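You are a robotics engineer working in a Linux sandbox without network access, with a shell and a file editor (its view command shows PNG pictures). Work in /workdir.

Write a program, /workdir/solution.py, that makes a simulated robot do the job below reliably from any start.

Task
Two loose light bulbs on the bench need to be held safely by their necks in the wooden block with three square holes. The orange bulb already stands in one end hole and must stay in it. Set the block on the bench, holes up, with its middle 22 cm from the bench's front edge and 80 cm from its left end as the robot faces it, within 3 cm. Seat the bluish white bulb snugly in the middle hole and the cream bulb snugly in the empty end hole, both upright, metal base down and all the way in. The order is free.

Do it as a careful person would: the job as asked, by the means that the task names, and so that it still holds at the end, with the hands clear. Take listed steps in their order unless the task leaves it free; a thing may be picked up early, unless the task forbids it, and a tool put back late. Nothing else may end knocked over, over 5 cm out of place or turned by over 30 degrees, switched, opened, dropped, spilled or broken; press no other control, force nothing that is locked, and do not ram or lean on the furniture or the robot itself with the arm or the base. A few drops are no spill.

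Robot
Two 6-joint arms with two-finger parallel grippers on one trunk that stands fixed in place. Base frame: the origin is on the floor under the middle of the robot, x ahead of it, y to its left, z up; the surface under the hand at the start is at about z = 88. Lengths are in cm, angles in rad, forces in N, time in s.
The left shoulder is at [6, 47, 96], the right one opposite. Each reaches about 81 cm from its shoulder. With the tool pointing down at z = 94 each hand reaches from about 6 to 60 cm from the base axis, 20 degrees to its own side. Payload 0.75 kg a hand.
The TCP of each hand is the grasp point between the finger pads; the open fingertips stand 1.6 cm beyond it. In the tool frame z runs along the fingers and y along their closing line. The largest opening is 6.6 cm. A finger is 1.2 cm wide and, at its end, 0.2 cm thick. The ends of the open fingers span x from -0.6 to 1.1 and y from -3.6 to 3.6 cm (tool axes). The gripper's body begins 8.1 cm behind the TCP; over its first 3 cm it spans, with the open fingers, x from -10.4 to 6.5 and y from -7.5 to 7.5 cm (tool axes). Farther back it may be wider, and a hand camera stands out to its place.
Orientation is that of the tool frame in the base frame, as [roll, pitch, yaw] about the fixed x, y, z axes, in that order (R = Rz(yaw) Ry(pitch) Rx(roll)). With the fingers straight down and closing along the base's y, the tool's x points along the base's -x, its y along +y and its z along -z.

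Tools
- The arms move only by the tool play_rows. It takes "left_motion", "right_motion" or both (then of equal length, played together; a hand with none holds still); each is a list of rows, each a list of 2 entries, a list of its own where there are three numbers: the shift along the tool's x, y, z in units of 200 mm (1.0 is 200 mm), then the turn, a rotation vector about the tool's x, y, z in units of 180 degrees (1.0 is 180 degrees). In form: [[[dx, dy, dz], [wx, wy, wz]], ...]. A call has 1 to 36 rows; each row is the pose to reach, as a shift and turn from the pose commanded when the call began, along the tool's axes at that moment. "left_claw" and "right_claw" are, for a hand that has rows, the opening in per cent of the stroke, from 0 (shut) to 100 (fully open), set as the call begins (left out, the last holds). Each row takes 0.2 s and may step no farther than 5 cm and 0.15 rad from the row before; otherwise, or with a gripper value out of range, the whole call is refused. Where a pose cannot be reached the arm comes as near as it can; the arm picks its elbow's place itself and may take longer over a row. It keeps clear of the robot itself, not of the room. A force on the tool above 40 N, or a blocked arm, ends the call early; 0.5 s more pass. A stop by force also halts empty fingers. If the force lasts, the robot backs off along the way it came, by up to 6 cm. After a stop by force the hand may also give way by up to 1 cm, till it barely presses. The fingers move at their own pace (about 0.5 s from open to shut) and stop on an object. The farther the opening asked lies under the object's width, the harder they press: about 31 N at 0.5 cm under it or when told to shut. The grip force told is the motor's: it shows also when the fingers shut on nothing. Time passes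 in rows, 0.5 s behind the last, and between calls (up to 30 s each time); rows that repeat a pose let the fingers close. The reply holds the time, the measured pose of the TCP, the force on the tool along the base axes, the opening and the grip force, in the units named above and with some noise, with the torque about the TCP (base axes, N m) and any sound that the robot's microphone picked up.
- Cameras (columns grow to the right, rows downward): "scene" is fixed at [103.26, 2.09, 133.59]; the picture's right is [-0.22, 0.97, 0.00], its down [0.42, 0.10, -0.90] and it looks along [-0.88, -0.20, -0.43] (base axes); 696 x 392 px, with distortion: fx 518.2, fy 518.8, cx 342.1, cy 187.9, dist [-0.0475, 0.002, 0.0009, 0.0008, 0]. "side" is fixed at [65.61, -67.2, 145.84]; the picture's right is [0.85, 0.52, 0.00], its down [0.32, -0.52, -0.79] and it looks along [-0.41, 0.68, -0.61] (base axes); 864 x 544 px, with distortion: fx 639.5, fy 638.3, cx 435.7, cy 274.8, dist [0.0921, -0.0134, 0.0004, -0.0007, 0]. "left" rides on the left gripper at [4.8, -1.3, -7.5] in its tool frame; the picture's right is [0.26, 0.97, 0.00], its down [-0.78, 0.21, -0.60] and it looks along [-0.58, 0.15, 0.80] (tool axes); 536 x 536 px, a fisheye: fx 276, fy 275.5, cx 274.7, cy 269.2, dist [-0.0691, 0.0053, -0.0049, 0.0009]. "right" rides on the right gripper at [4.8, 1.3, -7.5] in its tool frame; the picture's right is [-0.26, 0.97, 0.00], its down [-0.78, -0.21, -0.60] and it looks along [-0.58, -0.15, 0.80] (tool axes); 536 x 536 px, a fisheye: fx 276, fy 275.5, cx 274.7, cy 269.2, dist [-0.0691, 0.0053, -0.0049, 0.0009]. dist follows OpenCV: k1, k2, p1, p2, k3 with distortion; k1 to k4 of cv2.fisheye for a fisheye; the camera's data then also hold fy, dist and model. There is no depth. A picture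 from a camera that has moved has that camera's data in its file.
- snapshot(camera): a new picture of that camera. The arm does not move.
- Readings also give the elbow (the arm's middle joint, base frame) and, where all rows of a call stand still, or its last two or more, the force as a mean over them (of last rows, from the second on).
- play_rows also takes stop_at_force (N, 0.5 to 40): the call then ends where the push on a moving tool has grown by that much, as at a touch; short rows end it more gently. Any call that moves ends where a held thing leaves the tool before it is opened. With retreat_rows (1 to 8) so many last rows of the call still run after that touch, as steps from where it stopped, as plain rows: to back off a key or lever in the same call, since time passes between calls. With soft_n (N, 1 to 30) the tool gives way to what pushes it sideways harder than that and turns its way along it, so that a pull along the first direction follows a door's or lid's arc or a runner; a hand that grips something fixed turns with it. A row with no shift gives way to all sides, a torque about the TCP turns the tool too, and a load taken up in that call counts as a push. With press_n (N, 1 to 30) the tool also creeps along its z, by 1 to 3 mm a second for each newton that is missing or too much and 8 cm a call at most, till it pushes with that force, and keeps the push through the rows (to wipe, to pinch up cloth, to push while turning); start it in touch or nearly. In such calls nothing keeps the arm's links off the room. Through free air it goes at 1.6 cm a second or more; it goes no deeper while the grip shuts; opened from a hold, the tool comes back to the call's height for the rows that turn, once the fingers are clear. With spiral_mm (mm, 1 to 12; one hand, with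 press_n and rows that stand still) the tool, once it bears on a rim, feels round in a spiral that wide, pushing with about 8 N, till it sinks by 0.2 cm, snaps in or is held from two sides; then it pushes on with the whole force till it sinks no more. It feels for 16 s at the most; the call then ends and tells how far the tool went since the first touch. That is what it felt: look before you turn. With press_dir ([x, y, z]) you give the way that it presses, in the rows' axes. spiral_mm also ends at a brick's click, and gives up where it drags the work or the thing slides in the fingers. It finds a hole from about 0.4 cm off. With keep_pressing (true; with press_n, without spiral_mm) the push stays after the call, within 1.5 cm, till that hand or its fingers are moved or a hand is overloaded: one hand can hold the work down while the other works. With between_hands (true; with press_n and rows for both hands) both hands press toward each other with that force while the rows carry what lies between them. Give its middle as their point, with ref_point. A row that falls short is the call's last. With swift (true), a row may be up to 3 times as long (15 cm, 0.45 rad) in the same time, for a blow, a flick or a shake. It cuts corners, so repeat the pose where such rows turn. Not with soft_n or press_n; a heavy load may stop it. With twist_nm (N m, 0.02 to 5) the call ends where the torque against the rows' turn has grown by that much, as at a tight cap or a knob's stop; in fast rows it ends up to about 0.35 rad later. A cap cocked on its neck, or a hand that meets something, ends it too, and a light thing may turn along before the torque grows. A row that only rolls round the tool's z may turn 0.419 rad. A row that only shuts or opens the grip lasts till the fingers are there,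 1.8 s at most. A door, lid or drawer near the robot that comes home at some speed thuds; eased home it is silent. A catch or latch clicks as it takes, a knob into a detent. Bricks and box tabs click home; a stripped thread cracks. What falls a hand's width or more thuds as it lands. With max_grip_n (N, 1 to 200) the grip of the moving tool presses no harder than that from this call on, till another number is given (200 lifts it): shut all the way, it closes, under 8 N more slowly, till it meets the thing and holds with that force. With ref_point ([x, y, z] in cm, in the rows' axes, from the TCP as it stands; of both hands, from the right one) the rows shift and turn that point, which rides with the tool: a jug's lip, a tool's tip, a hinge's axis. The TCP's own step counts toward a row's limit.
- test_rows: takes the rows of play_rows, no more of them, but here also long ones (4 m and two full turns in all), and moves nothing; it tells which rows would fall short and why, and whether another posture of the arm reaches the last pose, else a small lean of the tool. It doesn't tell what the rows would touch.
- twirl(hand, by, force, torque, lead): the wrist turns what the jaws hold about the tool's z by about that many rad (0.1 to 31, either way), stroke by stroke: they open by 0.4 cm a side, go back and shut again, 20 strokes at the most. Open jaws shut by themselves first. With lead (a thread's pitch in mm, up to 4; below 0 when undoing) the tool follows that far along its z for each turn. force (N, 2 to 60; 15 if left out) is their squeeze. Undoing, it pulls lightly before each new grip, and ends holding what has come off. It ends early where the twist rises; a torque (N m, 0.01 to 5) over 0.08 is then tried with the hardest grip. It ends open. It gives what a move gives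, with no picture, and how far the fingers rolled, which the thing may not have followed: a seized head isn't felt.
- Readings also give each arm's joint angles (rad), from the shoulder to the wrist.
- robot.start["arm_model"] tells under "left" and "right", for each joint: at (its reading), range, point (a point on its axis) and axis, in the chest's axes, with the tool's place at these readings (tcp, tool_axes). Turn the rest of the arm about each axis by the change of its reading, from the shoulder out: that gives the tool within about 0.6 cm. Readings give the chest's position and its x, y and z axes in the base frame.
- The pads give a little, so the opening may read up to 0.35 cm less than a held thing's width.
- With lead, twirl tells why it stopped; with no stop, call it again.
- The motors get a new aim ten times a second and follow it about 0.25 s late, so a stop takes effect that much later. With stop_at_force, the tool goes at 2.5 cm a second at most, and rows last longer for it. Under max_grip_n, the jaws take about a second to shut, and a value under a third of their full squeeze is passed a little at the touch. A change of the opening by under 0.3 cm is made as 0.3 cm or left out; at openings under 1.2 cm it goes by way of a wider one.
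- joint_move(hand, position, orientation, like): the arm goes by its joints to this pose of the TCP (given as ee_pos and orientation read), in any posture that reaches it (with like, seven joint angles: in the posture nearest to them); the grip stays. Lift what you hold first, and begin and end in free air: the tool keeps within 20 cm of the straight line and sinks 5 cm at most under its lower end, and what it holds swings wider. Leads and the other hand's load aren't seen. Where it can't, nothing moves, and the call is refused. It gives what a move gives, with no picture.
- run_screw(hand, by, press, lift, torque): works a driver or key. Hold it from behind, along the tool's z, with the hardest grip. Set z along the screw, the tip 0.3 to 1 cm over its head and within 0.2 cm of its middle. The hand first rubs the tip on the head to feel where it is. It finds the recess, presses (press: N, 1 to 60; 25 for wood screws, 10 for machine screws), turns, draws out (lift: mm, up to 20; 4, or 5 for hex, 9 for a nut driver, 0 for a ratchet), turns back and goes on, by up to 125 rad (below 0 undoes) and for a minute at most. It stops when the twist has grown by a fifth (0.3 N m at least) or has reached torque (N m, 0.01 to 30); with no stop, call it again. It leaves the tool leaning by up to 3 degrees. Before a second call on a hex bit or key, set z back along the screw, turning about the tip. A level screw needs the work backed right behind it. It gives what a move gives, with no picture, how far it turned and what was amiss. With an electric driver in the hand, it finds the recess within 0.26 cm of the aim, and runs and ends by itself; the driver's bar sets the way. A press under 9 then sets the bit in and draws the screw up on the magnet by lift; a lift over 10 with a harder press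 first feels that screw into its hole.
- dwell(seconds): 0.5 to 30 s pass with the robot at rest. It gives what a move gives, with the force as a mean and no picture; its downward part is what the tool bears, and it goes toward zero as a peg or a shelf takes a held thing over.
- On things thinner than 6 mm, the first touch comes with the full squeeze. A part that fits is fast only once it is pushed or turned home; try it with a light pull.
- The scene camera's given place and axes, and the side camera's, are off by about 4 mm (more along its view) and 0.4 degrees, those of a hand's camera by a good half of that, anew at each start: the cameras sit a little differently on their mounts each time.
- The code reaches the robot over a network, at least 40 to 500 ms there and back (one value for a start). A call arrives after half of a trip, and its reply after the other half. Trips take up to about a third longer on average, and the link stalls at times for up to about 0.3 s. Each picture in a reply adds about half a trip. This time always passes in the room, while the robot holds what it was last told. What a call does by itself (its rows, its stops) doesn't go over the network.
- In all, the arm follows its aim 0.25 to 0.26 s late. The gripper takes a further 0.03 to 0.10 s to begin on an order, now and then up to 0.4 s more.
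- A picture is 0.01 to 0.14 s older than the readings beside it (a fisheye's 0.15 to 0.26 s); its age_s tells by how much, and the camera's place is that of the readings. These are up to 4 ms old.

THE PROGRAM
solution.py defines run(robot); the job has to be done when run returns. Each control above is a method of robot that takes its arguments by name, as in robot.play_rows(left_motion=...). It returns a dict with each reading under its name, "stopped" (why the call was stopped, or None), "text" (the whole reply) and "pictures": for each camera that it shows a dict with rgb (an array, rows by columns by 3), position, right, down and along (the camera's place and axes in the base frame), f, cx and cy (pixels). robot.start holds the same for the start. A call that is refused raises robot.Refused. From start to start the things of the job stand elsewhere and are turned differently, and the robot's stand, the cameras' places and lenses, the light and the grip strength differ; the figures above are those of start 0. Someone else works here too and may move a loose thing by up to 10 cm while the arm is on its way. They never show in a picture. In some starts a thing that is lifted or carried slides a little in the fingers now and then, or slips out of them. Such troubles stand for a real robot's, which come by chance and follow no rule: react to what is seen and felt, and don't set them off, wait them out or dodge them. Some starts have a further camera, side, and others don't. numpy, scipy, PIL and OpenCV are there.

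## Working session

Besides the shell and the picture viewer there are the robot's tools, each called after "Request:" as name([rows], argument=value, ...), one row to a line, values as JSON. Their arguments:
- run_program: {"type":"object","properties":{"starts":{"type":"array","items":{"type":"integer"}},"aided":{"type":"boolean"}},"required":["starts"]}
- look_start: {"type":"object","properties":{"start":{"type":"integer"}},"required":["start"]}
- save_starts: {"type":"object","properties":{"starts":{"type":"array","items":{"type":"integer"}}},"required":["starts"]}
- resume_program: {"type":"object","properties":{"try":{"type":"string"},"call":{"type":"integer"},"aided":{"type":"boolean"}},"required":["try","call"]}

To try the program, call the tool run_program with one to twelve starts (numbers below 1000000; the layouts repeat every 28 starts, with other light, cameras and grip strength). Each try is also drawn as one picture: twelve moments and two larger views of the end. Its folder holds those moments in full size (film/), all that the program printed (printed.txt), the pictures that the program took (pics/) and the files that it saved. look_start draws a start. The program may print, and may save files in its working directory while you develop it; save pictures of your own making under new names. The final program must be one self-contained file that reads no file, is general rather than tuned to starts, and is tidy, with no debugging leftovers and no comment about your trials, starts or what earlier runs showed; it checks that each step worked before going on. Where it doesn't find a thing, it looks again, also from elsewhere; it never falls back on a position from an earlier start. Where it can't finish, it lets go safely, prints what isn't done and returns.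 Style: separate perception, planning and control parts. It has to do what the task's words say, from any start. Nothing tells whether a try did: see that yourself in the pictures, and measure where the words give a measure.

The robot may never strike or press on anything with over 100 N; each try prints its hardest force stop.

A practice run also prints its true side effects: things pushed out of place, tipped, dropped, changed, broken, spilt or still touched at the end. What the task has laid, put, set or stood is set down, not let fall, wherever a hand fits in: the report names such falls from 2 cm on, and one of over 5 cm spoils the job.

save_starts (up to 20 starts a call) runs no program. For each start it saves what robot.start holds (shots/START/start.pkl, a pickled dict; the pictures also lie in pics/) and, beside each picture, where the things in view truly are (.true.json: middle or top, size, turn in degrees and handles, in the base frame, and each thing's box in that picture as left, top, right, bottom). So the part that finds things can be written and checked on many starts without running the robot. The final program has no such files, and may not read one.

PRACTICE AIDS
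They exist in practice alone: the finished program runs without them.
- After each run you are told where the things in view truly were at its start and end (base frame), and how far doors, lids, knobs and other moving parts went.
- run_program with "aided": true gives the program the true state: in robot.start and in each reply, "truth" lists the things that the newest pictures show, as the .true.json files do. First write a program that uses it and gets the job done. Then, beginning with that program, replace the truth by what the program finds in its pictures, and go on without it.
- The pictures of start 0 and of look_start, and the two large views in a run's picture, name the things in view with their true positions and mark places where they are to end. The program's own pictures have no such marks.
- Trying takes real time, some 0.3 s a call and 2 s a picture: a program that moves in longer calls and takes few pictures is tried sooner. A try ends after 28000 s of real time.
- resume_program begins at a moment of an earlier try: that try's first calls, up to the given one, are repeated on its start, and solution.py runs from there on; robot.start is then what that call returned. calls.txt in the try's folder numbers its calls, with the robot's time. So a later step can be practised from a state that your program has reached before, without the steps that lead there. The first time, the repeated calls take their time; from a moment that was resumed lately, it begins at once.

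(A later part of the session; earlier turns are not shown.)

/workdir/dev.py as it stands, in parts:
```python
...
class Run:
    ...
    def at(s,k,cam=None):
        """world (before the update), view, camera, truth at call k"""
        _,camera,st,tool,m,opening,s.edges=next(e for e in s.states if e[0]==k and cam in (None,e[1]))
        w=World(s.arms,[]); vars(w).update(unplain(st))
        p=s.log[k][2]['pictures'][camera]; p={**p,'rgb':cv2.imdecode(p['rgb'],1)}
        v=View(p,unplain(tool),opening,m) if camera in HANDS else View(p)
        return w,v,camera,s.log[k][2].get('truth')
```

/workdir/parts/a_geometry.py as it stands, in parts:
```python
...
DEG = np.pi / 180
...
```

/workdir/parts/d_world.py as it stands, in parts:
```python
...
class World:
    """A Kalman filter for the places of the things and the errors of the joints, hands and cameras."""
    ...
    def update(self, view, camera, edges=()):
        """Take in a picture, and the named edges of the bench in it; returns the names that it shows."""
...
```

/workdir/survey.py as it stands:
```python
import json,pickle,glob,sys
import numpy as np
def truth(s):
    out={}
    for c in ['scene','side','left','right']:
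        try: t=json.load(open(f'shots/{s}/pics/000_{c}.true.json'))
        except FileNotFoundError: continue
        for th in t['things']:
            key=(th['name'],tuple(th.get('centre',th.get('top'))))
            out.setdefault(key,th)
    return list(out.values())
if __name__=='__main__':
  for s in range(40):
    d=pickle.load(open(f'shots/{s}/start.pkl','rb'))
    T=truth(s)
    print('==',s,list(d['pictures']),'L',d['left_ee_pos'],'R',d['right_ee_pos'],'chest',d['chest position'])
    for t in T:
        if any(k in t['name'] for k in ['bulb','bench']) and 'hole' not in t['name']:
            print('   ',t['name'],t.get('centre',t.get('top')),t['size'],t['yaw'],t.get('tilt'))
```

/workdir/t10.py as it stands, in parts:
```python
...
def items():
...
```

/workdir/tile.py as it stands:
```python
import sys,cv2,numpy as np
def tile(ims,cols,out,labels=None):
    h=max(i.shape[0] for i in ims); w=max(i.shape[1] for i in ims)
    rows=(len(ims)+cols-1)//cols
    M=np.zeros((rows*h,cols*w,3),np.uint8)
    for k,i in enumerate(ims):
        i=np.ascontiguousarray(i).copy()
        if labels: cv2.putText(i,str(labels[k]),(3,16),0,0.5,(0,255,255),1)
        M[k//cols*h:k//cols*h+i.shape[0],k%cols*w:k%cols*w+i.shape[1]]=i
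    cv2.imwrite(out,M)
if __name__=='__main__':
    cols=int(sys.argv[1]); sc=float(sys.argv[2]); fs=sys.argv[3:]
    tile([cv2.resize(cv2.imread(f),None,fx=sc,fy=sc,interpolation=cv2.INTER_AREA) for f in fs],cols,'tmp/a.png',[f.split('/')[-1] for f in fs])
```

```bash
cd /workdir && cat show.py t24.py dev.py && python3 show.py 1 022_start57:7 022_start57:23
```

```text
# python3 show.py scale run:call ... : redo the update and draw it
from dev import *
sc=float(sys.argv[1]); ims=[]; R={}
for a in sys.argv[2:]:
    d,k=a.split(':'); r=R.setdefault(d,None) or Run(d); R[d]=r
    w,v,c,T=r.at(int(k)); t=time.time(); seen=w.update(v,c)
    print(a,c,f'{time.time()-t:.1f}s','seen',seen,'missing',w.missing,{n:tuple(np.round(support(v,n,w.things),2).tolist()) for n in w.things})
    ims.append(draw(v,w.things,sc))
tile(ims,min(len(ims),3),'tmp/a.png',sys.argv[2:])
# redo looks of a run with the current code: t24.py run calls...
from dev import *
R=Run(sys.argv[1])
for k in map(int,sys.argv[2:]):
    w,v,c,T=R.at(k); t=time.time(); seen=w.update(v,c)
    tr={NAMES[x['name']]:x for x in T or [] if x['name'] in NAMES}
    print(k,c,f'{time.time()-t:.1f}s',sorted(seen),'missing',w.missing,' '.join(f"{n}:l{p.lean/DEG:.0f} e{np.round(p.p-(GLOBE_HEIGHT-5.3)*p.z-tr[n]['centre'],1)}L{tr[n].get('tilt',0)}" for n,p in w.things.items() if n in tr and n in seen))
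import pickle,json,glob,sys,os,time
exec(''.join(open(f).read() for f in sorted(glob.glob('/workdir/parts/[a-z]_*.py'))))
from survey import truth
from tile import tile
def load(s): return pickle.load(open(f'/workdir/shots/{s}/start.pkl','rb'))
NAMES={'warm white bulb':'cream','daylight bulb':'bluish','amber bulb':'orange'}
def true_things(T):
    out={}
    for t in T:
        if t['name']=='bulb holding block': out['block']=on_bench(*t['centre'][:2],t['yaw']*DEG)
        elif t['name']=='repair bench top': out['corner']=on_bench(t['top'][0]-38,t['top'][1]+90)
        elif t['name'] in NAMES and t.get('tilt',0)<8: out[NAMES[t['name']]]=Pose(np.array(t['centre'])+[0,0,GLOBE_HEIGHT-5.3])
    return out
def start_things(s):
    T=true_things(truth(s%28+28) if s%28<12 else []); T.update(true_things(truth(s%28))); return T
def mkview(r,c,m=np.zeros(3)):
    tool=Pose(r[c+'_ee_pos'],Rotation.from_euler('xyz',r[c+'_orientation']).as_matrix()) if c in HANDS else None
    v=View(r['pictures'][c],tool,r.get(c+'_opening',6.6),m); return v
def draw(v,things,sc=1.0):
    im=cv2.resize(np.ascontiguousarray(v.rgb[:,:,::-1].astype(np.uint8)),None,fx=sc,fy=sc,interpolation=cv2.INTER_CUBIC)
    cs,_=cv2.findContours(cv2.resize(v.free,None,fx=sc,fy=sc).astype(np.uint8),cv2.RETR_LIST,cv2.CHAIN_APPROX_NONE); cv2.drawContours(im,cs,-1,(255,0,255),1)
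    for n in things:
        o=visible_outline(v,n,things)
        for u,k in zip(v.project(o.points),o.kinds): cv2.circle(im,tuple(((u+.5)*sc).astype(int)),1,[(0,0,255),(0,255,0),(255,0,0),(0,255,255)][k],-1)
    return im
def unplain(o):
    if isinstance(o,tuple) and o and o[0]=='Pose': return Pose(o[1],Rotation.from_matrix(o[2]).as_matrix())
    if isinstance(o,tuple) and o and o[0]=='Grip': return Grip(o[1],o[2],unplain(o[3]))
    if isinstance(o,tuple) and o and o[0]=='Belief': return Belief(o[1],o[2])
    if isinstance(o,dict): return {k:unplain(v) for k,v in o.items()}
    if isinstance(o,set): return set(o)
    return o
class Run:
    def __init__(s,d):
        s.d=d=glob.glob(f'/workdir/runs/{d}')[0]; s.log=pickle.load(open(f'{d}/log.pkl','rb')); s.states=pickle.load(open(f'{d}/states.pkl','rb'))
        r=s.log[0][2]; s.arms={h:Arm(r['arm_model'][h],Pose(r['chest position'],np.transpose(r['chest axes']))) for h in HANDS}
    def at(s,k,cam=None):
        """world (before the update), view, camera, truth at call k"""
        _,camera,st,tool,m,opening,s.edges=next(e for e in s.states if e[0]==k and cam in (None,e[1]))
        w=World(s.arms,[]); vars(w).update(unplain(st))
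        p=s.log[k][2]['pictures'][camera]; p={**p,'rgb':cv2.imdecode(p['rgb'],1)}
        v=View(p,unplain(tool),opening,m) if camera in HANDS else View(p)
        return w,v,camera,s.log[k][2].get('truth')
022_start57:7 left 3.0s seen {'orange', 'bluish'} missing set() {'block': (0.69, 244.0), 'orange': (0.72, 74.0), 'cream': (0.1, 40.0), 'bluish': (0.88, 93.0)}
022_start57:23 right 0.4s seen {'orange', 'block'} missing set() {'block': (0.98, 225.0), 'orange': (0.6, 85.0), 'cream': (0.0, 0.0), 'bluish': (0.77, 13.0)}
```

View /workdir/tmp/a.png

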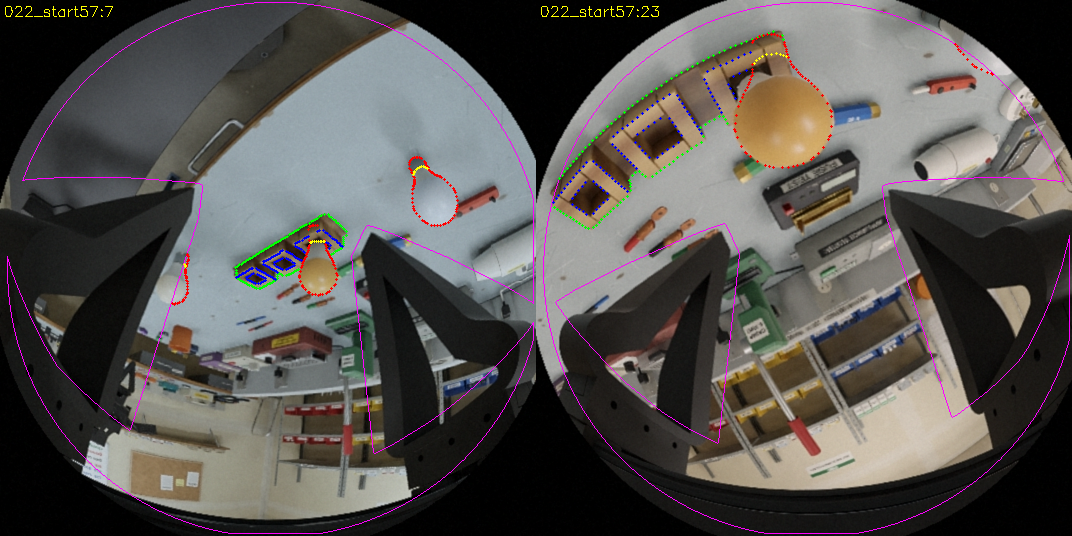

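```bash
cd /workdir && cat > t25.py <<'EOF'
from dev import *
R=Run(sys.argv[1]); k=int(sys.argv[2])
w,v,c,T=R.at(k)
def desc(s): return {n:(round(float(a),2),int(b),round(s.fitted[n].lean/DEG),np.round(s.fitted[n].p,1).tolist()) for n,(a,b) in s.shares.items()}
ot=World._track
def tr(self,view,camera,edges,found):
    s=ot(self,view,camera,edges,found); print('track found',{n:(np.round(p.p,1).tolist(),round(p.lean/DEG)) for n,p in found.items()},'->',desc(s),'merit',round(s.merit,1)); return s
World._track=tr
ob=bulbs_at
def bulbs_at(view,name,centre,block):
    for e in ob(view,name,centre,block):
        print('  bulbs_at',name,round(e[0],1),np.round(e[2].p,1),round(e[2].lean/DEG),'block' if block is not None else None); yield e
print('before',{n:(np.round(p.p,1).tolist(),round(p.lean/DEG)) for n,p in w.things.items()})
print(w.update(v,c))
EOF
export OMP_NUM_THREADS=1; python3 t25.py 022_start57 7; python3 t25.py 022_start57 23; cat parts/b_vision.py
```

```text
before {'block': ([45.8, -7.5, 88.0], 0), 'orange': ([45.8, 0.5, 96.4], 0), 'cream': ([32.8, -24.4, 95.8], 0), 'bluish': ([43.0, 21.1, 95.8], 0)}
track found {} -> {'orange': (0.57, 72, 1, [45.7, 0.7, 96.4]), 'bluish': (0.89, 93, 0, [43.2, 21.3, 95.8])} merit 49.8
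track found {'orange': ([47.2, -0.5, 95.4], 36)} -> {'orange': (0.74, 72, 33, [47.0, -0.4, 95.5]), 'bluish': (0.89, 93, 0, [43.1, 21.3, 95.8])} merit 61.8
{'orange', 'bluish'}
before {'block': ([45.8, -7.4, 88.0], 0), 'orange': ([47.1, -0.3, 95.5], 34), 'cream': ([32.7, -24.3, 95.8], 0), 'bluish': ([43.0, 21.3, 95.8], 0)}
track found {} -> {'block': (0.98, 225, 0, [45.7, -7.5, 88.0]), 'orange': (0.6, 85, 30, [46.2, 0.6, 96.1])} merit 131.5
{'orange', 'block'}


# ======================================================================================
# Perception: pictures
# ======================================================================================

FISHEYE_FIELD = 1.05
CHANNEL_WEIGHTS = np.array([1.0, 1.5, 2.5], np.float32)
FINGER_HULL = np.array([  # x, y beyond the pad, z in the tool's frame
    [-0.6, -0.1, 2.0], [0.9, -0.1, 2.0], [-0.6, 0.5, 2.0], [0.9, 0.5, 2.0],
    [-2.4, 0.1, -5.5], [3.2, 0.1, -5.5], [-2.4, 2.9, -4.5], [3.2, 2.9, -4.5]])
FINGER_SILHOUETTES = np.array([  # of the open finger nearer to the camera, and of the other
    [[-0.94, 3.48, -3.0], [-0.46, 3.48, 2.25], [0.67, 3.48, 2.2], [2.46, 3.48, -3.0]],
    [[-1.42, -3.48, -3.0], [-0.36, -3.48, 2.04], [0.7, -3.48, 2.04], [2.25, -3.48, -3.0]]])


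class View:
    """A picture with its camera. Its channels are brightness, warmth (red less blue) and
    greenness, all relative to the bench top, which takes out the light and the colour cast."""

    def __init__(self, picture, tool=None, opening=FULL_OPENING, mount_error=np.zeros(3)):
        axes = np.column_stack([picture[key] for key in ("right", "down", "along")])
        self.told = Pose(picture["position"], Rotation.from_matrix(axes).as_matrix())
        if tool is not None:
            self.told = self.told.shifted(tool.R @ mount_error)
        self.pose = self.told
        self.tool = tool
        self.focal = np.array([picture["f"], picture.get("fy", picture["f"])], float)
        self.centre = np.array([picture["cx"], picture["cy"]], float)
        self.dist = np.array(picture.get("dist", np.zeros(5)), float)
        self.fisheye = picture.get("model") == "fisheye"
        self.rgb = np.asarray(picture["rgb"], np.float32)
        self.free = self._free_pixels(self.rgb.shape[:2], opening)
        self.balance_on(level_grid((24, 64), (-60, 90), 0.7, BENCH_Z))

    def balance_on(self, bench):
        """Work out the channels, given points of which a good part lie on the bench top."""
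        red, green, blue = cv2.split(self.rgb / self._bench_colour(bench.reshape(-1, 3)))
        self.image = cv2.merge([(red + green + blue) / 3, red - blue, green - (red + blue) / 2])
        slope = ndimage.gaussian_filter1d(cv2.blur(self.image, (1, 5))[::5], 1.0, axis=1, order=1)
        self.grain = np.percentile(norm(slope * CHANNEL_WEIGHTS)[self.free[::5] > 0], 35) + 0.0005

    def lens(self, points):
        """Pixels of points that are given in the camera's frame; far off where out of sight."""
        x, y, z = np.moveaxis(points, -1, 0)
        radius = np.maximum(np.hypot(x, y), 1e-9)
        angle = np.arctan2(radius, z)
        if self.fisheye:
            scale = angle * np.polyval([*self.dist[3::-1], 1], angle ** 2) / radius
            flat = np.stack([x * scale, y * scale], -1)
        else:
            k1, k2, p1, p2, k3 = self.dist
            a, b = x / np.maximum(z, 1e-6), y / np.maximum(z, 1e-6)
            r2 = a * a + b * b
            scale = np.polyval([k3, k2, k1, 1], np.minimum(r2, 4))
            flat = np.stack([a * scale + 2 * p1 * a * b + p2 * (r2 + 2 * a * a),
                             b * scale + 2 * p2 * a * b + p1 * (r2 + 2 * b * b)], -1)
        in_front = angle < (1.5 if self.fisheye else 1.0)
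        return np.where(in_front[..., None], flat * self.focal + self.centre, -1e4)

    def project(self, points):
        return self.lens(self.pose.local(points))

    def sees(self, pixels):
        return sample(self.free, pixels) > 0.99

    def true_tool(self):
        """Where the tool truly is, going by the camera's fitted pose."""
        return self.pose @ self.told.inverse() @ self.tool

    def _free_pixels(self, shape, opening):
        """1 where the picture shows the room, 0 on its border and on the fingers."""
        free = np.zeros(shape, np.float32)
        free[2:-2, 2:-2] = 1
        if self.fisheye:
            rim = self.lens(np.array([np.sin(FISHEYE_FIELD), 0, np.cos(FISHEYE_FIELD)]))
            rows, columns = np.indices(shape)
            free *= np.hypot(columns - self.centre[0], rows - self.centre[1]) < rim[0] - self.centre[0]
        if self.tool is not None:
            a, b = np.triu_indices(len(FINGER_HULL), 1)
            wires = np.linspace(FINGER_HULL[a], FINGER_HULL[b], 12).reshape(-1, 3)
            for side in (-1, 1):
                pixels = self.project(self.tool.place((wires + [0, opening / 2, 0]) * [1, side, 1]))
                cv2.fillConvexPoly(free, cv2.convexHull(pixels[pixels[:, 0] > -1e3].astype(np.int32)), 0)
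        return free

    def _bench_colour(self, points):
        """The colour of the brighter and greyer of these points."""
        pixels = self.project(points)
        pixels = pixels[self.sees(pixels)]
        if len(pixels) < 20:
            return np.full(3, 175, np.float32)
        colours = sample(self.rgb, pixels)
        greyness = colours.sum(1) * (1 - 2.5 * np.ptp(colours, axis=1) / (colours.max(1) + 1))
        return np.median(colours[greyness >= np.percentile(greyness, 55)], axis=0) + 1


def sample(image, pixels):
    """The image's values at any array of pixel positions; 0 outside the image."""
    pixels = np.asarray(pixels, np.float32)
    flat = pixels.reshape(-1, 2)
    padded = np.pad(flat, ((0, 512 - len(flat) % 512), (0, 0))).reshape(-1, 512, 2)
    values = cv2.remap(image, padded, None, cv2.INTER_LINEAR)
    return values.reshape(-1, *image.shape[2:])[:len(flat)].reshape(pixels.shape[:-1] + image.shape[2:])


def level_grid(x_span, y_span, step, z):
    x, y = np.meshgrid(np.arange(*x_span, step), np.arange(*y_span, step), indexing="ij")
    return np.stack([x, y, np.full(x.shape, z)], -1)


def woodiness(colours):
    """From 0 for the bench and the white bulbs to 1 for wood, lit or shaded."""
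    return np.clip((colours[..., 1] / (colours[..., 0] + 0.03) - 0.2) / 0.25, 0, 1)


# ======================================================================================
# Perception: outlines of the things, and fitting them to a picture's edges
# ======================================================================================

ANY_EDGE, WOOD_EDGE, BRIGHT_EDGE, DARK_LINE = range(4)
NEAR_REACH = 5  # pixels


@dataclass
class Outline:
    """Points on a thing's visible edges, the directions along and across each edge, and what each
    looks like. The direction across points to the wooden or brighter side."""
    points: np.ndarray
    along: np.ndarray
    across: np.ndarray
    kinds: np.ndarray

    def __getitem__(self, chosen):
        return Outline(*(column[chosen] for column in vars(self).values()))

    def __add__(self, other):
        return Outline(*map(np.concatenate, zip(vars(self).values(), vars(other).values())))


def hit_block(block, eye, rays):
    """How far each ray runs till it meets the block; infinite where it misses."""
    start, heading = block.local(eye), rays @ block.R + 1e-12
    planes = (BLOCK_BOXES[None] - start) / heading[:, None, None]
    enter, leave = planes.min(2).max(2), planes.max(2).min(2)
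    return np.where((enter < leave) & (enter > 0), enter, np.inf).min(1)


def hit_balls(balls, eye, rays):
    """How far each ray runs till it meets one of the balls; infinite where it misses."""
    offsets = balls[:, :3] - eye
    along = rays @ offsets.T
    depth = balls[:, 3] ** 2 - (norm(offsets) ** 2 - along ** 2)
    reached = np.where((depth > 0) & (along > 0), along - np.sqrt(np.abs(depth)), np.inf)
    return reached.min(1, initial=np.inf)


def block_outline(block, eye):
    """The block's silhouette, and the rims of the collars' bright tops."""
    points = block.place(BLOCK_EDGES[0])
    distance = norm(points - eye)
    along = BLOCK_EDGES[1] @ block.R.T
    across = unit(np.cross(points - eye, along))
    wood, top, met = [], [], []
    for side in (1, -1):
        rays = unit(points + side * 0.08 * across - eye)
        reach = hit_block(block, eye, rays)
        wood.append(np.isfinite(reach))
        reach = np.where(wood[-1], reach, 1e3)
        top.append(np.abs(block.local(eye + rays * reach[:, None])[:, 2] - BLOCK_HEIGHT) < 1e-3)
        met.append(reach - distance)
    silhouette = wood[0] != wood[1]
    visible = (np.abs(np.minimum(*met)) < 0.45) & (silhouette | (top[0] != top[1]))
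    sign = np.where(np.where(silhouette, wood[0], top[0]), 1.0, -1.0)
    return Outline(points, along, across * sign[:, None], np.where(silhouette, WOOD_EDGE, BRIGHT_EDGE))[visible]


def bulb_outline(bulb, eye):
    """A bulb's silhouette and the dark ring above its base."""
    here = bulb.local(eye)
    range_, height = max(np.hypot(*here[:2]), 1e-6), here[2] + GLOBE_HEIGHT
    facing = azimuth_of(here)

    def on_wall(heights, radii, angles):
        out = np.column_stack([np.cos(facing + angles), np.sin(facing + angles), 0 * angles])
        return out * np.c_[radii] + np.outer(heights - GLOBE_HEIGHT, UP), out

    to_eye = unit(here)
    angles = np.linspace(0, 2 * np.pi, 48, endpoint=False)
    out = np.column_stack([np.cos(angles), np.sin(angles), 0 * angles]) @ turn_onto(UP, to_eye).T
    upper = PROFILE[PROFILE[:, 0] > 5]
    skin = on_wall(*np.repeat(upper, 60, 0).T, np.tile(np.linspace(-np.pi, np.pi, 60), len(upper)))[0]
    flat = (skin - here) / np.maximum((here - skin) @ to_eye, 0.1)[:, None]
    nearness = np.exp(400 * (flat @ out.T - (flat @ out.T).max(0)) * norm(here) / 10)
    globe = nearness.T @ skin / nearness.sum(0)[:, None]
    on_globe = globe[:, 2] > -1.6
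    globe = globe[on_globe]
    parts = [(globe, out[on_globe])]

    heights = np.r_[np.linspace(0.5, BASE_LENGTH - 0.3, 7), np.linspace(BASE_LENGTH + 0.4, 6.2, 12)]
    on_neck = heights > BASE_LENGTH
    radii = np.where(on_neck, np.interp(heights, *PROFILE.T), BASE_RADIUS)
    slopes = on_neck * (np.interp(heights + 0.1, *PROFILE.T) - np.interp(heights - 0.1, *PROFILE.T)) / 0.2
    cosine = (radii + slopes * (height - heights)) / range_
    grazed = np.abs(cosine) < 1
    for side in (1, -1):
        wall, out = on_wall(heights[grazed], radii[grazed], side * np.arccos(cosine[grazed]))
        parts.append((wall, out - np.outer(slopes[grazed], UP)))

    arc = np.linspace(-1.1, 1.1, 10)
    for level_, radius, angles in ((FOOT_CHAMFER, FOOT_RADIUS, arc + np.pi * (height < 0)),
                                   (BASE_LENGTH, BASE_RADIUS, arc)):
        rim, out = on_wall(np.full(10, level_), np.full(10, radius), angles)
        parts.append((rim, np.cross(rim - here, np.cross(UP, out))))

    points, across = (np.concatenate(column) for column in zip(*parts))
    index = np.arange(len(points))
    kinds = np.where(index >= len(points) - 10, DARK_LINE, ANY_EDGE)
    balls, rays = bulb_balls(Pose([0, 0, 0])), unit(points - here)
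    globe_reach = hit_balls(balls[:1] - [0, 0, 0, 0.1], here, rays)
    hidden = np.where(index < len(globe), np.isfinite(hit_balls(balls[1:], here, rays)),
                      np.where(kinds == DARK_LINE, globe_reach < norm(points - here), np.isfinite(globe_reach)))
    along = unit(np.cross(rays, across))
    return Outline(bulb.place(points), along @ bulb.R.T, unit(across) @ bulb.R.T, kinds)[~hidden]


def polygon_outline(frame, corners, normal, counts):
    """Edges from corner to corner in a plane, brighter on the left as seen against its normal."""
    sides = list(zip(corners, corners[1:], counts))
    points = np.concatenate([np.linspace(a, b, count + 2)[1:-1] for a, b, count in sides])
    along = np.concatenate([np.tile(unit(b - a), (count, 1)) for a, b, count in sides])
    return Outline(frame.place(points), along @ frame.R.T, np.cross(normal, along) @ frame.R.T,
                   np.full(len(points), BRIGHT_EDGE))


def front_outline(front, _eye):
    """A stretch of the bench top's front edge; the frame's x points onto the bench."""
    return polygon_outline(front, np.array([[0, 35, 0], [0, -35, 0]]), UP, [90])


def corner_outline(corner, _eye):
    """The bench top's left end and front edge, near the corner between them."""
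    return polygon_outline(corner, np.array([[22, 0, 0], [0, 0, 0], [0, -22, 0]]), UP, [45, 45])


def fingers_outline(tool, eye):
    """The dark, open fingers as the camera on their hand sees them."""
    side = [1, np.sign(tool.local(eye)[1]), 1]
    near, far = (polygon_outline(tool, corners * side, [0, -1, 0], [12, 6, 12]) for corners in FINGER_SILHOUETTES)
    return near + far


OUTLINE_OF = {"block": block_outline, "front": front_outline, "corner": corner_outline,
              "fingers": fingers_outline, **dict.fromkeys(HOLE_OF, bulb_outline)}


def visible_outline(view, name, things):
    """The part of a thing's outline that neither the fingers nor the other things hide."""
    eye = view.pose.p
    outline = OUTLINE_OF[name](things[name], eye)
    outline = outline[view.sees(view.project(outline.points))]
    rays, distance = unit(outline.points - eye), norm(outline.points - eye)
    clear = np.ones(len(rays), bool)
    for other, pose in things.items():
        if other == "block" != name:
            clear &= hit_block(pose, eye, rays) > distance - 0.1
        elif other in HOLE_OF and other != name:
            clear &= hit_balls(bulb_balls(pose) + [0, 0, 0, 0.2], eye, rays) > distance
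    return outline[clear]


def pixel_normals(view, outline):
    """The outline's pixels, and the unit normals of its edges in the picture."""
    pixels = view.project(outline.points)
    normals = unit(view.project(outline.points + 0.01 * outline.along) - pixels)[:, ::-1] * [1, -1]
    side = np.sum(normals * (view.project(outline.points + 0.01 * outline.across) - pixels), 1)
    return pixels, normals * np.where(side < 0, -1, 1)[:, None]


def find_edges(view, pixels, normals, kinds, reach):
    """For each outline point: how far along its normal the picture's edge lies, and how clear it is."""
    offsets = np.arange(-reach - 4, reach + 5, dtype=float)
    lines = pixels[:, None] + offsets[:, None] * normals[:, None]
    sideways = (normals[:, ::-1] * [1, -1])[:, None]
    band = np.array([sample(view.image, lines + k * sideways) for k in (-2, -1, 0, 1, 2)])
    profile = band.mean(0)
    slope = ndimage.gaussian_filter1d(profile, 1.0, axis=1, order=1)
    side_slope = ndimage.gaussian_filter1d((band[3:].sum(0) - band[:2].sum(0)) / 6, 1.0, axis=1)
    parallel = norm(side_slope * CHANNEL_WEIGHTS) < 0.45 * norm(slope * CHANNEL_WEIGHTS) + view.grain
    trough = ndimage.gaussian_filter1d(profile[..., 0], 1.2, axis=1, order=2)
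    wood_gain = ndimage.gaussian_filter1d(woodiness(profile), 2.0, axis=1, order=1)
    strength = np.choose(kinds[:, None], [
        (norm(slope * CHANNEL_WEIGHTS) - view.grain) / (3.5 * view.grain),
        (slope[..., 1] - 0.5 * slope[..., 0]) * (wood_gain > 0.04) / 0.04,
        slope[..., 0] / 0.025,
        trough / 0.012])
    before, peak, after = strength[:, 3:-5], strength[:, 4:-4], strength[:, 5:-3]
    usable = ndimage.minimum_filter1d(view.sees(lines), 5, axis=1) & (parallel | (kinds[:, None] == DARK_LINE))
    is_edge = (peak >= before) & (peak > after) & (peak > 0.3) & usable[:, 4:-4]
    clearness = np.where(is_edge, peak / (1 + np.abs(peak)), 0)
    misfit = offsets[4:-4] / reach
    if reach > NEAR_REACH:
        misfit = (offsets[4:-4] - normals @ common_shift(clearness, normals, reach)[:, None]) / (2 + reach / 4)
    best = np.argmax(clearness * np.exp(-0.5 * misfit ** 2), 1)
    before, peak, after, clearness = (a[np.arange(len(best)), best] for a in (before, peak, after, clearness))
    fraction = 0.5 * (after - before) / np.maximum(2 * peak - before - after, 1e-6)
    return best - reach + fraction * (clearness > 0), clearness


def common_shift(clearness, normals, reach):
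    """The shift of a whole outline in the picture that brings the most points near clear edges."""
    votes = ndimage.grey_dilation(clearness, structure=-(np.arange(-5, 6)[None] / (2 + reach / 6)) ** 2)
    shifts = level_grid((-reach, reach), (-reach, reach), max(1, reach / 14), 0)[..., :2].reshape(-1, 2)
    shifts = shifts[norm(shifts) < reach]
    tally = np.take_along_axis(votes, np.rint(normals @ shifts.T).astype(int) + reach, 1).sum(0)
    return shifts[np.argmax(tally * (1 - 0.25 * (norm(shifts) / reach) ** 2))]


def edge_terms(view, name, things, reach):
    """What the picture's edges ask of a thing: its outline's points, how each point's pixel moves
    across its edge with the point, and each edge's offset and clearness."""
    outline = visible_outline(view, name, things)
    if not len(outline.points):
        return np.zeros((0, 3)), np.zeros((0, 3)), np.zeros(0), np.zeros(0)
    pixels, normals = pixel_normals(view, outline)
    offsets, clearness = find_edges(view, pixels, normals, outline.kinds, reach)
    moved = view.project(outline.points[:, None] + 0.01 * np.eye(3)) - pixels[:, None]
    return outline.points, np.sum(moved * normals[:, None], 2) / 0.01, offsets, clearness


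def edge_equations(view, things, names, reach):
    """Linear equations for the shifts and turns of the named things, and of the "camera" if named,
    that bring the outlines onto the edges: their rows, right sides and weights."""
    poses = {**things, "camera": view.pose}
    equations = []
    for name in (name for name in names if name != "camera"):
        points, gradient, offsets, clearness = edge_terms(view, name, things, reach)
        rows = np.zeros((len(points), len(names), 6))
        for moved, sign in ((name, 1), ("camera", -1)):
            if moved in names:
                rows[:, names.index(moved)] = sign * np.hstack([gradient, np.cross(points - poses[moved].p, gradient)])
        equations.append((rows.reshape(len(points), 6 * len(names)), offsets, clearness / (1.2 + 0.3 * reach) ** 2))
    return [np.concatenate(column) for column in zip(*equations)]


def fit(view, things, spreads, reaches, shared=0):
    """Move the things named in spreads, and the "camera" if named, till the outlines lie on the
    picture's edges. Each is held back by its own spread in shift and turn, and by a covariance that
    they share. Returns the fitted things; the view's pose is changed in place."""
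    names = list(spreads)
    priors = {**things, "camera": view.pose}
    poses = dict(priors)
    stiffness = np.linalg.inv(np.diag(np.concatenate(list(spreads.values())) ** 2) + shared)
    for reach in reaches:
        rows, offsets, weights = edge_equations(view, without(poses, "camera"), names, reach)
        drift = np.concatenate([poses[name] - priors[name] for name in names])
        step = np.zeros(len(drift))
        for tolerance in (reach, reach * 0.5, reach * 0.35, reach * 0.35):
            weighted = rows.T * weights / (1 + ((offsets - rows @ step) / tolerance) ** 2)
            step = np.linalg.solve(weighted @ rows + stiffness, weighted @ offsets - stiffness @ drift)
        for name, change in zip(names, step.reshape(-1, 6)):
            poses[name] = poses[name] + change
        view.pose = poses["camera"]
    return without(poses, "camera")


def on_edges(view, name, things):
    """The points of a thing's visible outline, and whether each lies on an edge."""
    points, gradient, offsets, clearness = edge_terms(view, name, things, NEAR_REACH)
    return points, (np.abs(offsets) < 0.9 + 0.07 * norm(gradient)) & (clearness > 0)


def support(view, name, things):
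    """The share of a thing's visible outline that lies on edges, and the number of its points."""
    points, supported = on_edges(view, name, things)
    return supported.sum() / max(len(points), 1), len(points)


def supported_stem(view, name, things):
    """How many points of a bulb's neck and base lie on edges."""
    points, supported = on_edges(view, name, things)
    return np.sum(supported & (norm(points - things[name].p) > GLOBE + 0.5))


def spread(shift, height, lean, yaw):
    return np.array([shift, shift, height, lean, lean, yaw])


def mount_error_of(picture, tool):
    """How far a hand's camera sits from its told place, in the tool's frame, going by the open fingers."""
    view = View(picture)
    seen = fit(view, {"fingers": tool}, {"fingers": spread(0.25, 0.25, 1e-4, 1e-4)}, (16, 12, 8, 5, 3, 3))
    return -tool.local(seen["fingers"].p) if support(view, "fingers", seen)[0] > 0.7 else np.zeros(3)
```

```bash
cd /workdir && grep -n -A45 "INJECT" runs/022_start67/log.txt | cut -c1-230 | head -60
```

```text
106:[125   262] INJECT slip 1.2082819579990507 [-0.7 0.7 -4.2]
107-[126   265]    jaws left 6.59 F[-4 6 -1]
108-[126   265] TROUBLE a move was stopped (injected slip)
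109-[126   265] RECOVER
110-[126   265] LET_GO
111-[127   267]    jaws left 6.59 F[-3 4 -1]
112-[129   270]   look left 3.4s bl[56.9 -0.0 89.4]y74e[0.0 0.2 0.0]-1 bl?[56.2 0.7 96.1]e[-7.7 1.4 4.9]L98 or[59.1 7.7 93.8]e[0.1 0.2 0.0] cr[54.8 -7.7 93.8]e[-0.1 0.2 0.0]  J[-0.8 -0.1 0.0 2.4 -0.4 -3.0] flex[0.0 -0.0 -0.0]
113-[130   270]   look scene 2.9s bl[56.9 -0.0 89.4]y74e[0.0 0.2 0.0]-1 bl?[56.2 0.7 96.1]e[-7.7 1.4 4.9]L98 or[59.1 7.7 93.8]e[0.1 0.2 0.0] cr[54.8 -7.7 93.8]e[-0.1 0.2 0.0] 
114-[131   270]   look side 3.6s bl?[56.2 0.7 96.1]e[-7.7 1.4 4.9]L98 or[59.1 7.7 93.8]e[0.1 0.2 0.0] cr[63.2 -1.6 90.2]l75e[8.3 6.3 -3.6] 
115-[132   270]   look scene 3.2s bl[56.9 -0.0 89.4]y74e[0.0 0.2 0.0]-1 bl?[56.2 0.7 96.1]e[-7.7 1.4 4.9]L98 or[59.1 7.7 93.8]e[0.1 0.2 0.0] cr[54.8 -7.7 93.8]e[-0.1 0.2 0.0] 
116-[133   270]   look side 3.9s bl?[56.2 0.7 96.1]e[-7.7 1.4 4.9]L98 or[59.1 7.7 93.8]e[0.1 0.2 0.0] cr[63.2 -1.6 90.1]l73e[8.3 6.3 -3.7] 
117-[136   296]   look scene 3.2s bl[56.9 -0.0 89.4]y74e[0.0 0.2 0.0]-1 bl?[56.2 0.7 96.1]e[-7.7 1.4 4.9]L98 or[59.1 7.7 93.8] cr[54.8 -7.7 93.8]e[-0.1 0.2 0.0] 
118-[137   296]   look side 3.5s bl[56.9 -0.0 89.4]y75e[0.0 0.2 0.0]-0 bl?[56.2 0.7 96.1]e[-7.7 1.4 4.9]L98 or[59.1 7.7 93.8] cr[54.8 -7.7 93.8]e[-0.1 0.2 0.0] 
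119-[139   310]    moved left [45.5 10.4 108.5] az-46 tilt35 miss[-0.00 0.16 -0.21] F[1 -2 8]
120-[140   310]   look left 4.4s bl[56.9 -0.0 89.4]y75e[0.0 0.2 0.0]-0 bl?[56.2 0.7 96.1]e[-7.7 1.4 4.9]L98 or[59.0 7.7 93.8]e[0.0 0.2 0.0]  J[-0.8 -0.1 0.0 2.4 -0.4 -3.0] flex[0.0 0.0 0.0]
121-[142   318]    moved left [33.4 19.9 110.5] az-49 tilt25 miss[0.13 -0.05 0.02] F[1 -0 -9]
122-[143   318]   look left 3.1s bl[56.9 -0.0 89.4]y75e[0.0 0.2 0.0]-0 bl?[56.2 0.7 96.1]e[-7.7 1.4 4.9]L98 or[59.0 7.7 93.8]e[0.0 0.2 0.0] cr[54.8 -7.7 93.8]e[-0.1 0.2 0.0]  J[-0.8 -0.1 0.0 2.4 -0.4 -3.0] flex[0.1 0.0 0.0]
123-[146   329]    moved right [32.5 -28.5 110.3] az36 tilt24 miss[0.07 -0.06 0.09] F[-9 -5 -6]
124-[147   329]   look right 2.7s bl?[56.2 0.7 96.1]e[-7.7 1.4 4.9]L98 cr[54.8 -7.8 93.8]e[-0.1 0.1 0.0]  J[0.2 -0.0 0.1 -0.3 -0.3 0.1] flex[0.0 0.0 -0.0]
125-[151   342]    moved left [34.0 4.1 108.2] az-60 tilt35 miss[-0.00 0.09 0.02] F[-8 12 -4]
126-[152   342]   look left 3.5s bl[56.9 -0.0 89.4]y75e[-0.0 0.2 0.0]-0 bl?[56.2 0.7 96.1]e[-7.7 1.4 4.9]L98 or[59.0 7.7 93.8]e[0.0 0.2 0.0] cr[54.8 -7.7 93.8]e[-0.1 0.2 0.0]  J[-0.8 -0.1 0.1 2.4 -0.3 -3.0] flex[0.0 -0.0 0.0]
127-[156   357]    moved right [38.3 -12.3 110.5] az47 tilt25 miss[-0.06 -0.21 -0.08] F[-10 -10 -7]
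128-[157   357]   look right 4.0s bl[56.9 -0.0 89.4]y75e[-0.0 0.2 0.0]-0 bl?[56.2 0.7 96.1]e[-7.7 1.4 4.9]L98 or[59.0 7.8 93.6]l20e[-0.0 0.3 -0.2]  J[0.2 0.0 0.1 -0.3 -0.2 0.2] flex[0.0 -0.0 0.1]
129-[160   369]    moved left [25.6 35.3 110.5] az-34 tilt25 miss[0.13 -0.06 0.01] F[-7 3 -7]
130-[161   369]   look left 2.3s bl?[56.2 0.7 96.1]e[-7.7 1.4 4.9]L98  J[-0.8 -0.1 0.1 2.4 -0.3 -3.0] flex[0.0 -0.0 0.0]
131-[164   376]    moved right [28.1 -41.8 112.1] az13 tilt15 miss[-0.00 0.01 -0.08] F[10 2 6]
132-[165   376]   look right 2.3s bl?[56.2 0.7 96.1]e[-7.7 1.4 4.9]L98  J[0.2 0.0 0.1 -0.3 -0.2 0.2] flex[0.0 -0.0 0.0]
133-[168   385]    moved left [43.4 18.5 108.3] az-40 tilt35 miss[-0.01 0.21 -0.05] F[-11 8 -6]
134-[169   385]   look left 3.1s bl[56.9 -0.0 89.4]y75e[-0.0 0.2 0.0]-0 bl?[56.2 0.7 96.1]e[-7.7 1.4 4.9]L98 or[59.0 7.7 93.8]e[0.0 0.2 0.0]  J[-0.8 -0.1 0.1 2.4 -0.3 -3.0] flex[0.0 0.0 0.0]
135-[172   396]    moved right [45.6 -29.5 110.2] az24 tilt24 miss[-0.06 -0.21 0.23] F[14 7 6]
136-[173   396]   look right 2.4s bl[56.9 -0.0 89.4]y75e[-0.0 0.2 0.0]-0 bl?[56.2 0.7 96.1]e[-7.7 1.4 4.9]L98  J[0.2 0.0 0.1 -0.3 -0.2 0.2] flex[-0.0 -0.0 0.0]
137-[173   396] TROUBLE not found: bluish
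138-[173   396] RECOVER
139-[174   396]   look scene 3.6s bl[56.9 -0.0 89.4]y75e[-0.0 0.2 0.0]-0 bl?[56.2 0.7 96.1]e[-7.7 1.4 4.9]L98 or[59.0 7.7 93.8] cr[54.8 -7.7 93.8]e[-0.1 0.2 0.0] 
140-[175   396]   look side 3.6s bl[56.9 -0.0 89.4]y75e[0.0 0.2 0.0]-0 bl?[56.2 0.7 96.1]e[-7.7 1.4 4.9]L98 or[59.0 7.7 93.8] cr[54.8 -7.7 93.8]e[-0.1 0.2 0.0] 
141-[176   396]   look scene 3.3s bl[56.9 -0.0 89.4]y75e[0.0 0.2 0.0]-0 bl?[56.2 0.7 96.1]e[-7.7 1.4 4.9]L98 or[59.0 7.7 93.8] cr[54.8 -7.7 93.8]e[-0.1 0.2 0.0] 
142-[177   396]   look side 3.9s bl[56.9 -0.0 89.4]y75e[0.0 0.2 0.0]-0 bl?[56.2 0.7 96.1]e[-7.7 1.4 4.9]L98 or[59.0 7.7 93.8] cr[54.8 -7.7 93.8]e[-0.1 0.2 0.0] 
143-[179   418]   look scene 3.1s bl[56.9 -0.0 89.4]y75e[0.0 0.2 0.0]-0 bl?[56.2 0.7 96.1]e[-7.7 1.4 4.9]L98 or[59.0 7.7 93.8] cr[54.8 -7.7 93.8]e[-0.1 0.2 0.0] 
144-[180   418]   look side 3.4s bl[56.9 -0.0 89.4]y75e[0.0 0.2 0.0]-0 bl?[56.2 0.7 96.1]e[-7.7 1.4 4.9]L98 or[59.0 7.7 93.8] cr[54.8 -7.7 93.8]e[-0.1 0.2 0.0] 
145-[182   431]    moved left [45.5 10.4 108.4] az-46 tilt35 miss[-0.03 0.11 -0.15] F[2 -1 7]
146-[183   431]   look left 3.5s bl[56.9 -0.0 89.4]y75e[-0.0 0.2 0.0]-0 bl?[56.2 0.7 96.1]e[-7.7 1.4 4.9]L98 or[59.0 7.7 93.8]e[0.0 0.2 0.0] cr[54.8 -7.7 93.8]e[-0.1 0.2 0.0]  J[-0.8 -0.1 0.1 2.4 -0.3 -3.0] flex[0.1 0.0 0.0]
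147-[185   439]    moved left [33.4 20.0 110.3] az-49 tilt25 miss[0.10 -0.20 0.21] F[2 -0 -8]
148-[186   439]   look left 3.2s bl[56.9 -0.0 89.4]y75e[-0.0 0.2 0.0]-0 bl?[56.2 0.7 96.1]e[-7.7 1.4 4.9]L98 or[59.0 7.7 93.8]e[0.0 0.2 0.0] cr[54.8 -7.8 93.8]e[-0.1 0.1 0.0]  J[-0.8 -0.1 0.1 2.4 -0.3 -3.0] flex[0.1 0.0 0.0]
149-[189   450]    moved right [32.6 -28.6 110.4] az35 tilt25 miss[0.01 0.05 0.02] F[-1 1 5]
150-[190   450]   look right 2.5s bl?[56.2 0.7 96.1]e[-7.7 1.4 4.9]L98 cr[54.7 -7.8 93.8]e[-0.2 0.1 0.0]  J[0.2 0.0 0.1 -0.3 -0.2 0.2] flex[0.0 0.0 -0.0]
151-[193   462]    moved left [33.9 4.2 108.2] az-59 tilt34 miss[0.04 -0.06 0.06] F[-8 13 -5]
```

```bash
cd /workdir && export OMP_NUM_THREADS=1; python3 show.py 1 022_start67:131 022_start67:140 022_start67:157 022_start67:169 022_start67:173 022_start67:133
```

```text
022_start67:131 side 3.9s seen {'orange', 'cream'} missing {'bluish'} {'block': (0.56, 224.0), 'bluish': (0.12, 93.0), 'orange': (0.66, 80.0), 'cream': (0.8, 35.0)}
022_start67:140 left 3.9s seen {'block', 'orange'} missing {'bluish'} {'block': (0.91, 229.0), 'bluish': (0.1, 91.0), 'orange': (0.65, 78.0), 'cream': (0.61, 56.0)}
022_start67:157 right 3.7s seen {'block', 'orange'} missing {'bluish'} {'block': (0.96, 191.0), 'bluish': (0.08, 91.0), 'orange': (0.66, 47.0), 'cream': (0.51, 65.0)}
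022_start67:169 left 3.2s seen {'block', 'orange'} missing {'bluish'} {'block': (0.86, 187.0), 'bluish': (0.28, 69.0), 'orange': (0.72, 74.0), 'cream': (0.0, 1.0)}
022_start67:173 right 2.4s seen {'block'} missing {'bluish'} {'block': (0.92, 76.0), 'bluish': (0.0, 0.0), 'orange': (0.0, 0.0), 'cream': (0.3, 30.0)}
022_start67:133 side 3.8s seen {'orange', 'cream'} missing {'bluish'} {'block': (0.57, 224.0), 'bluish': (0.13, 93.0), 'orange': (0.69, 80.0), 'cream': (0.97, 33.0)}
```

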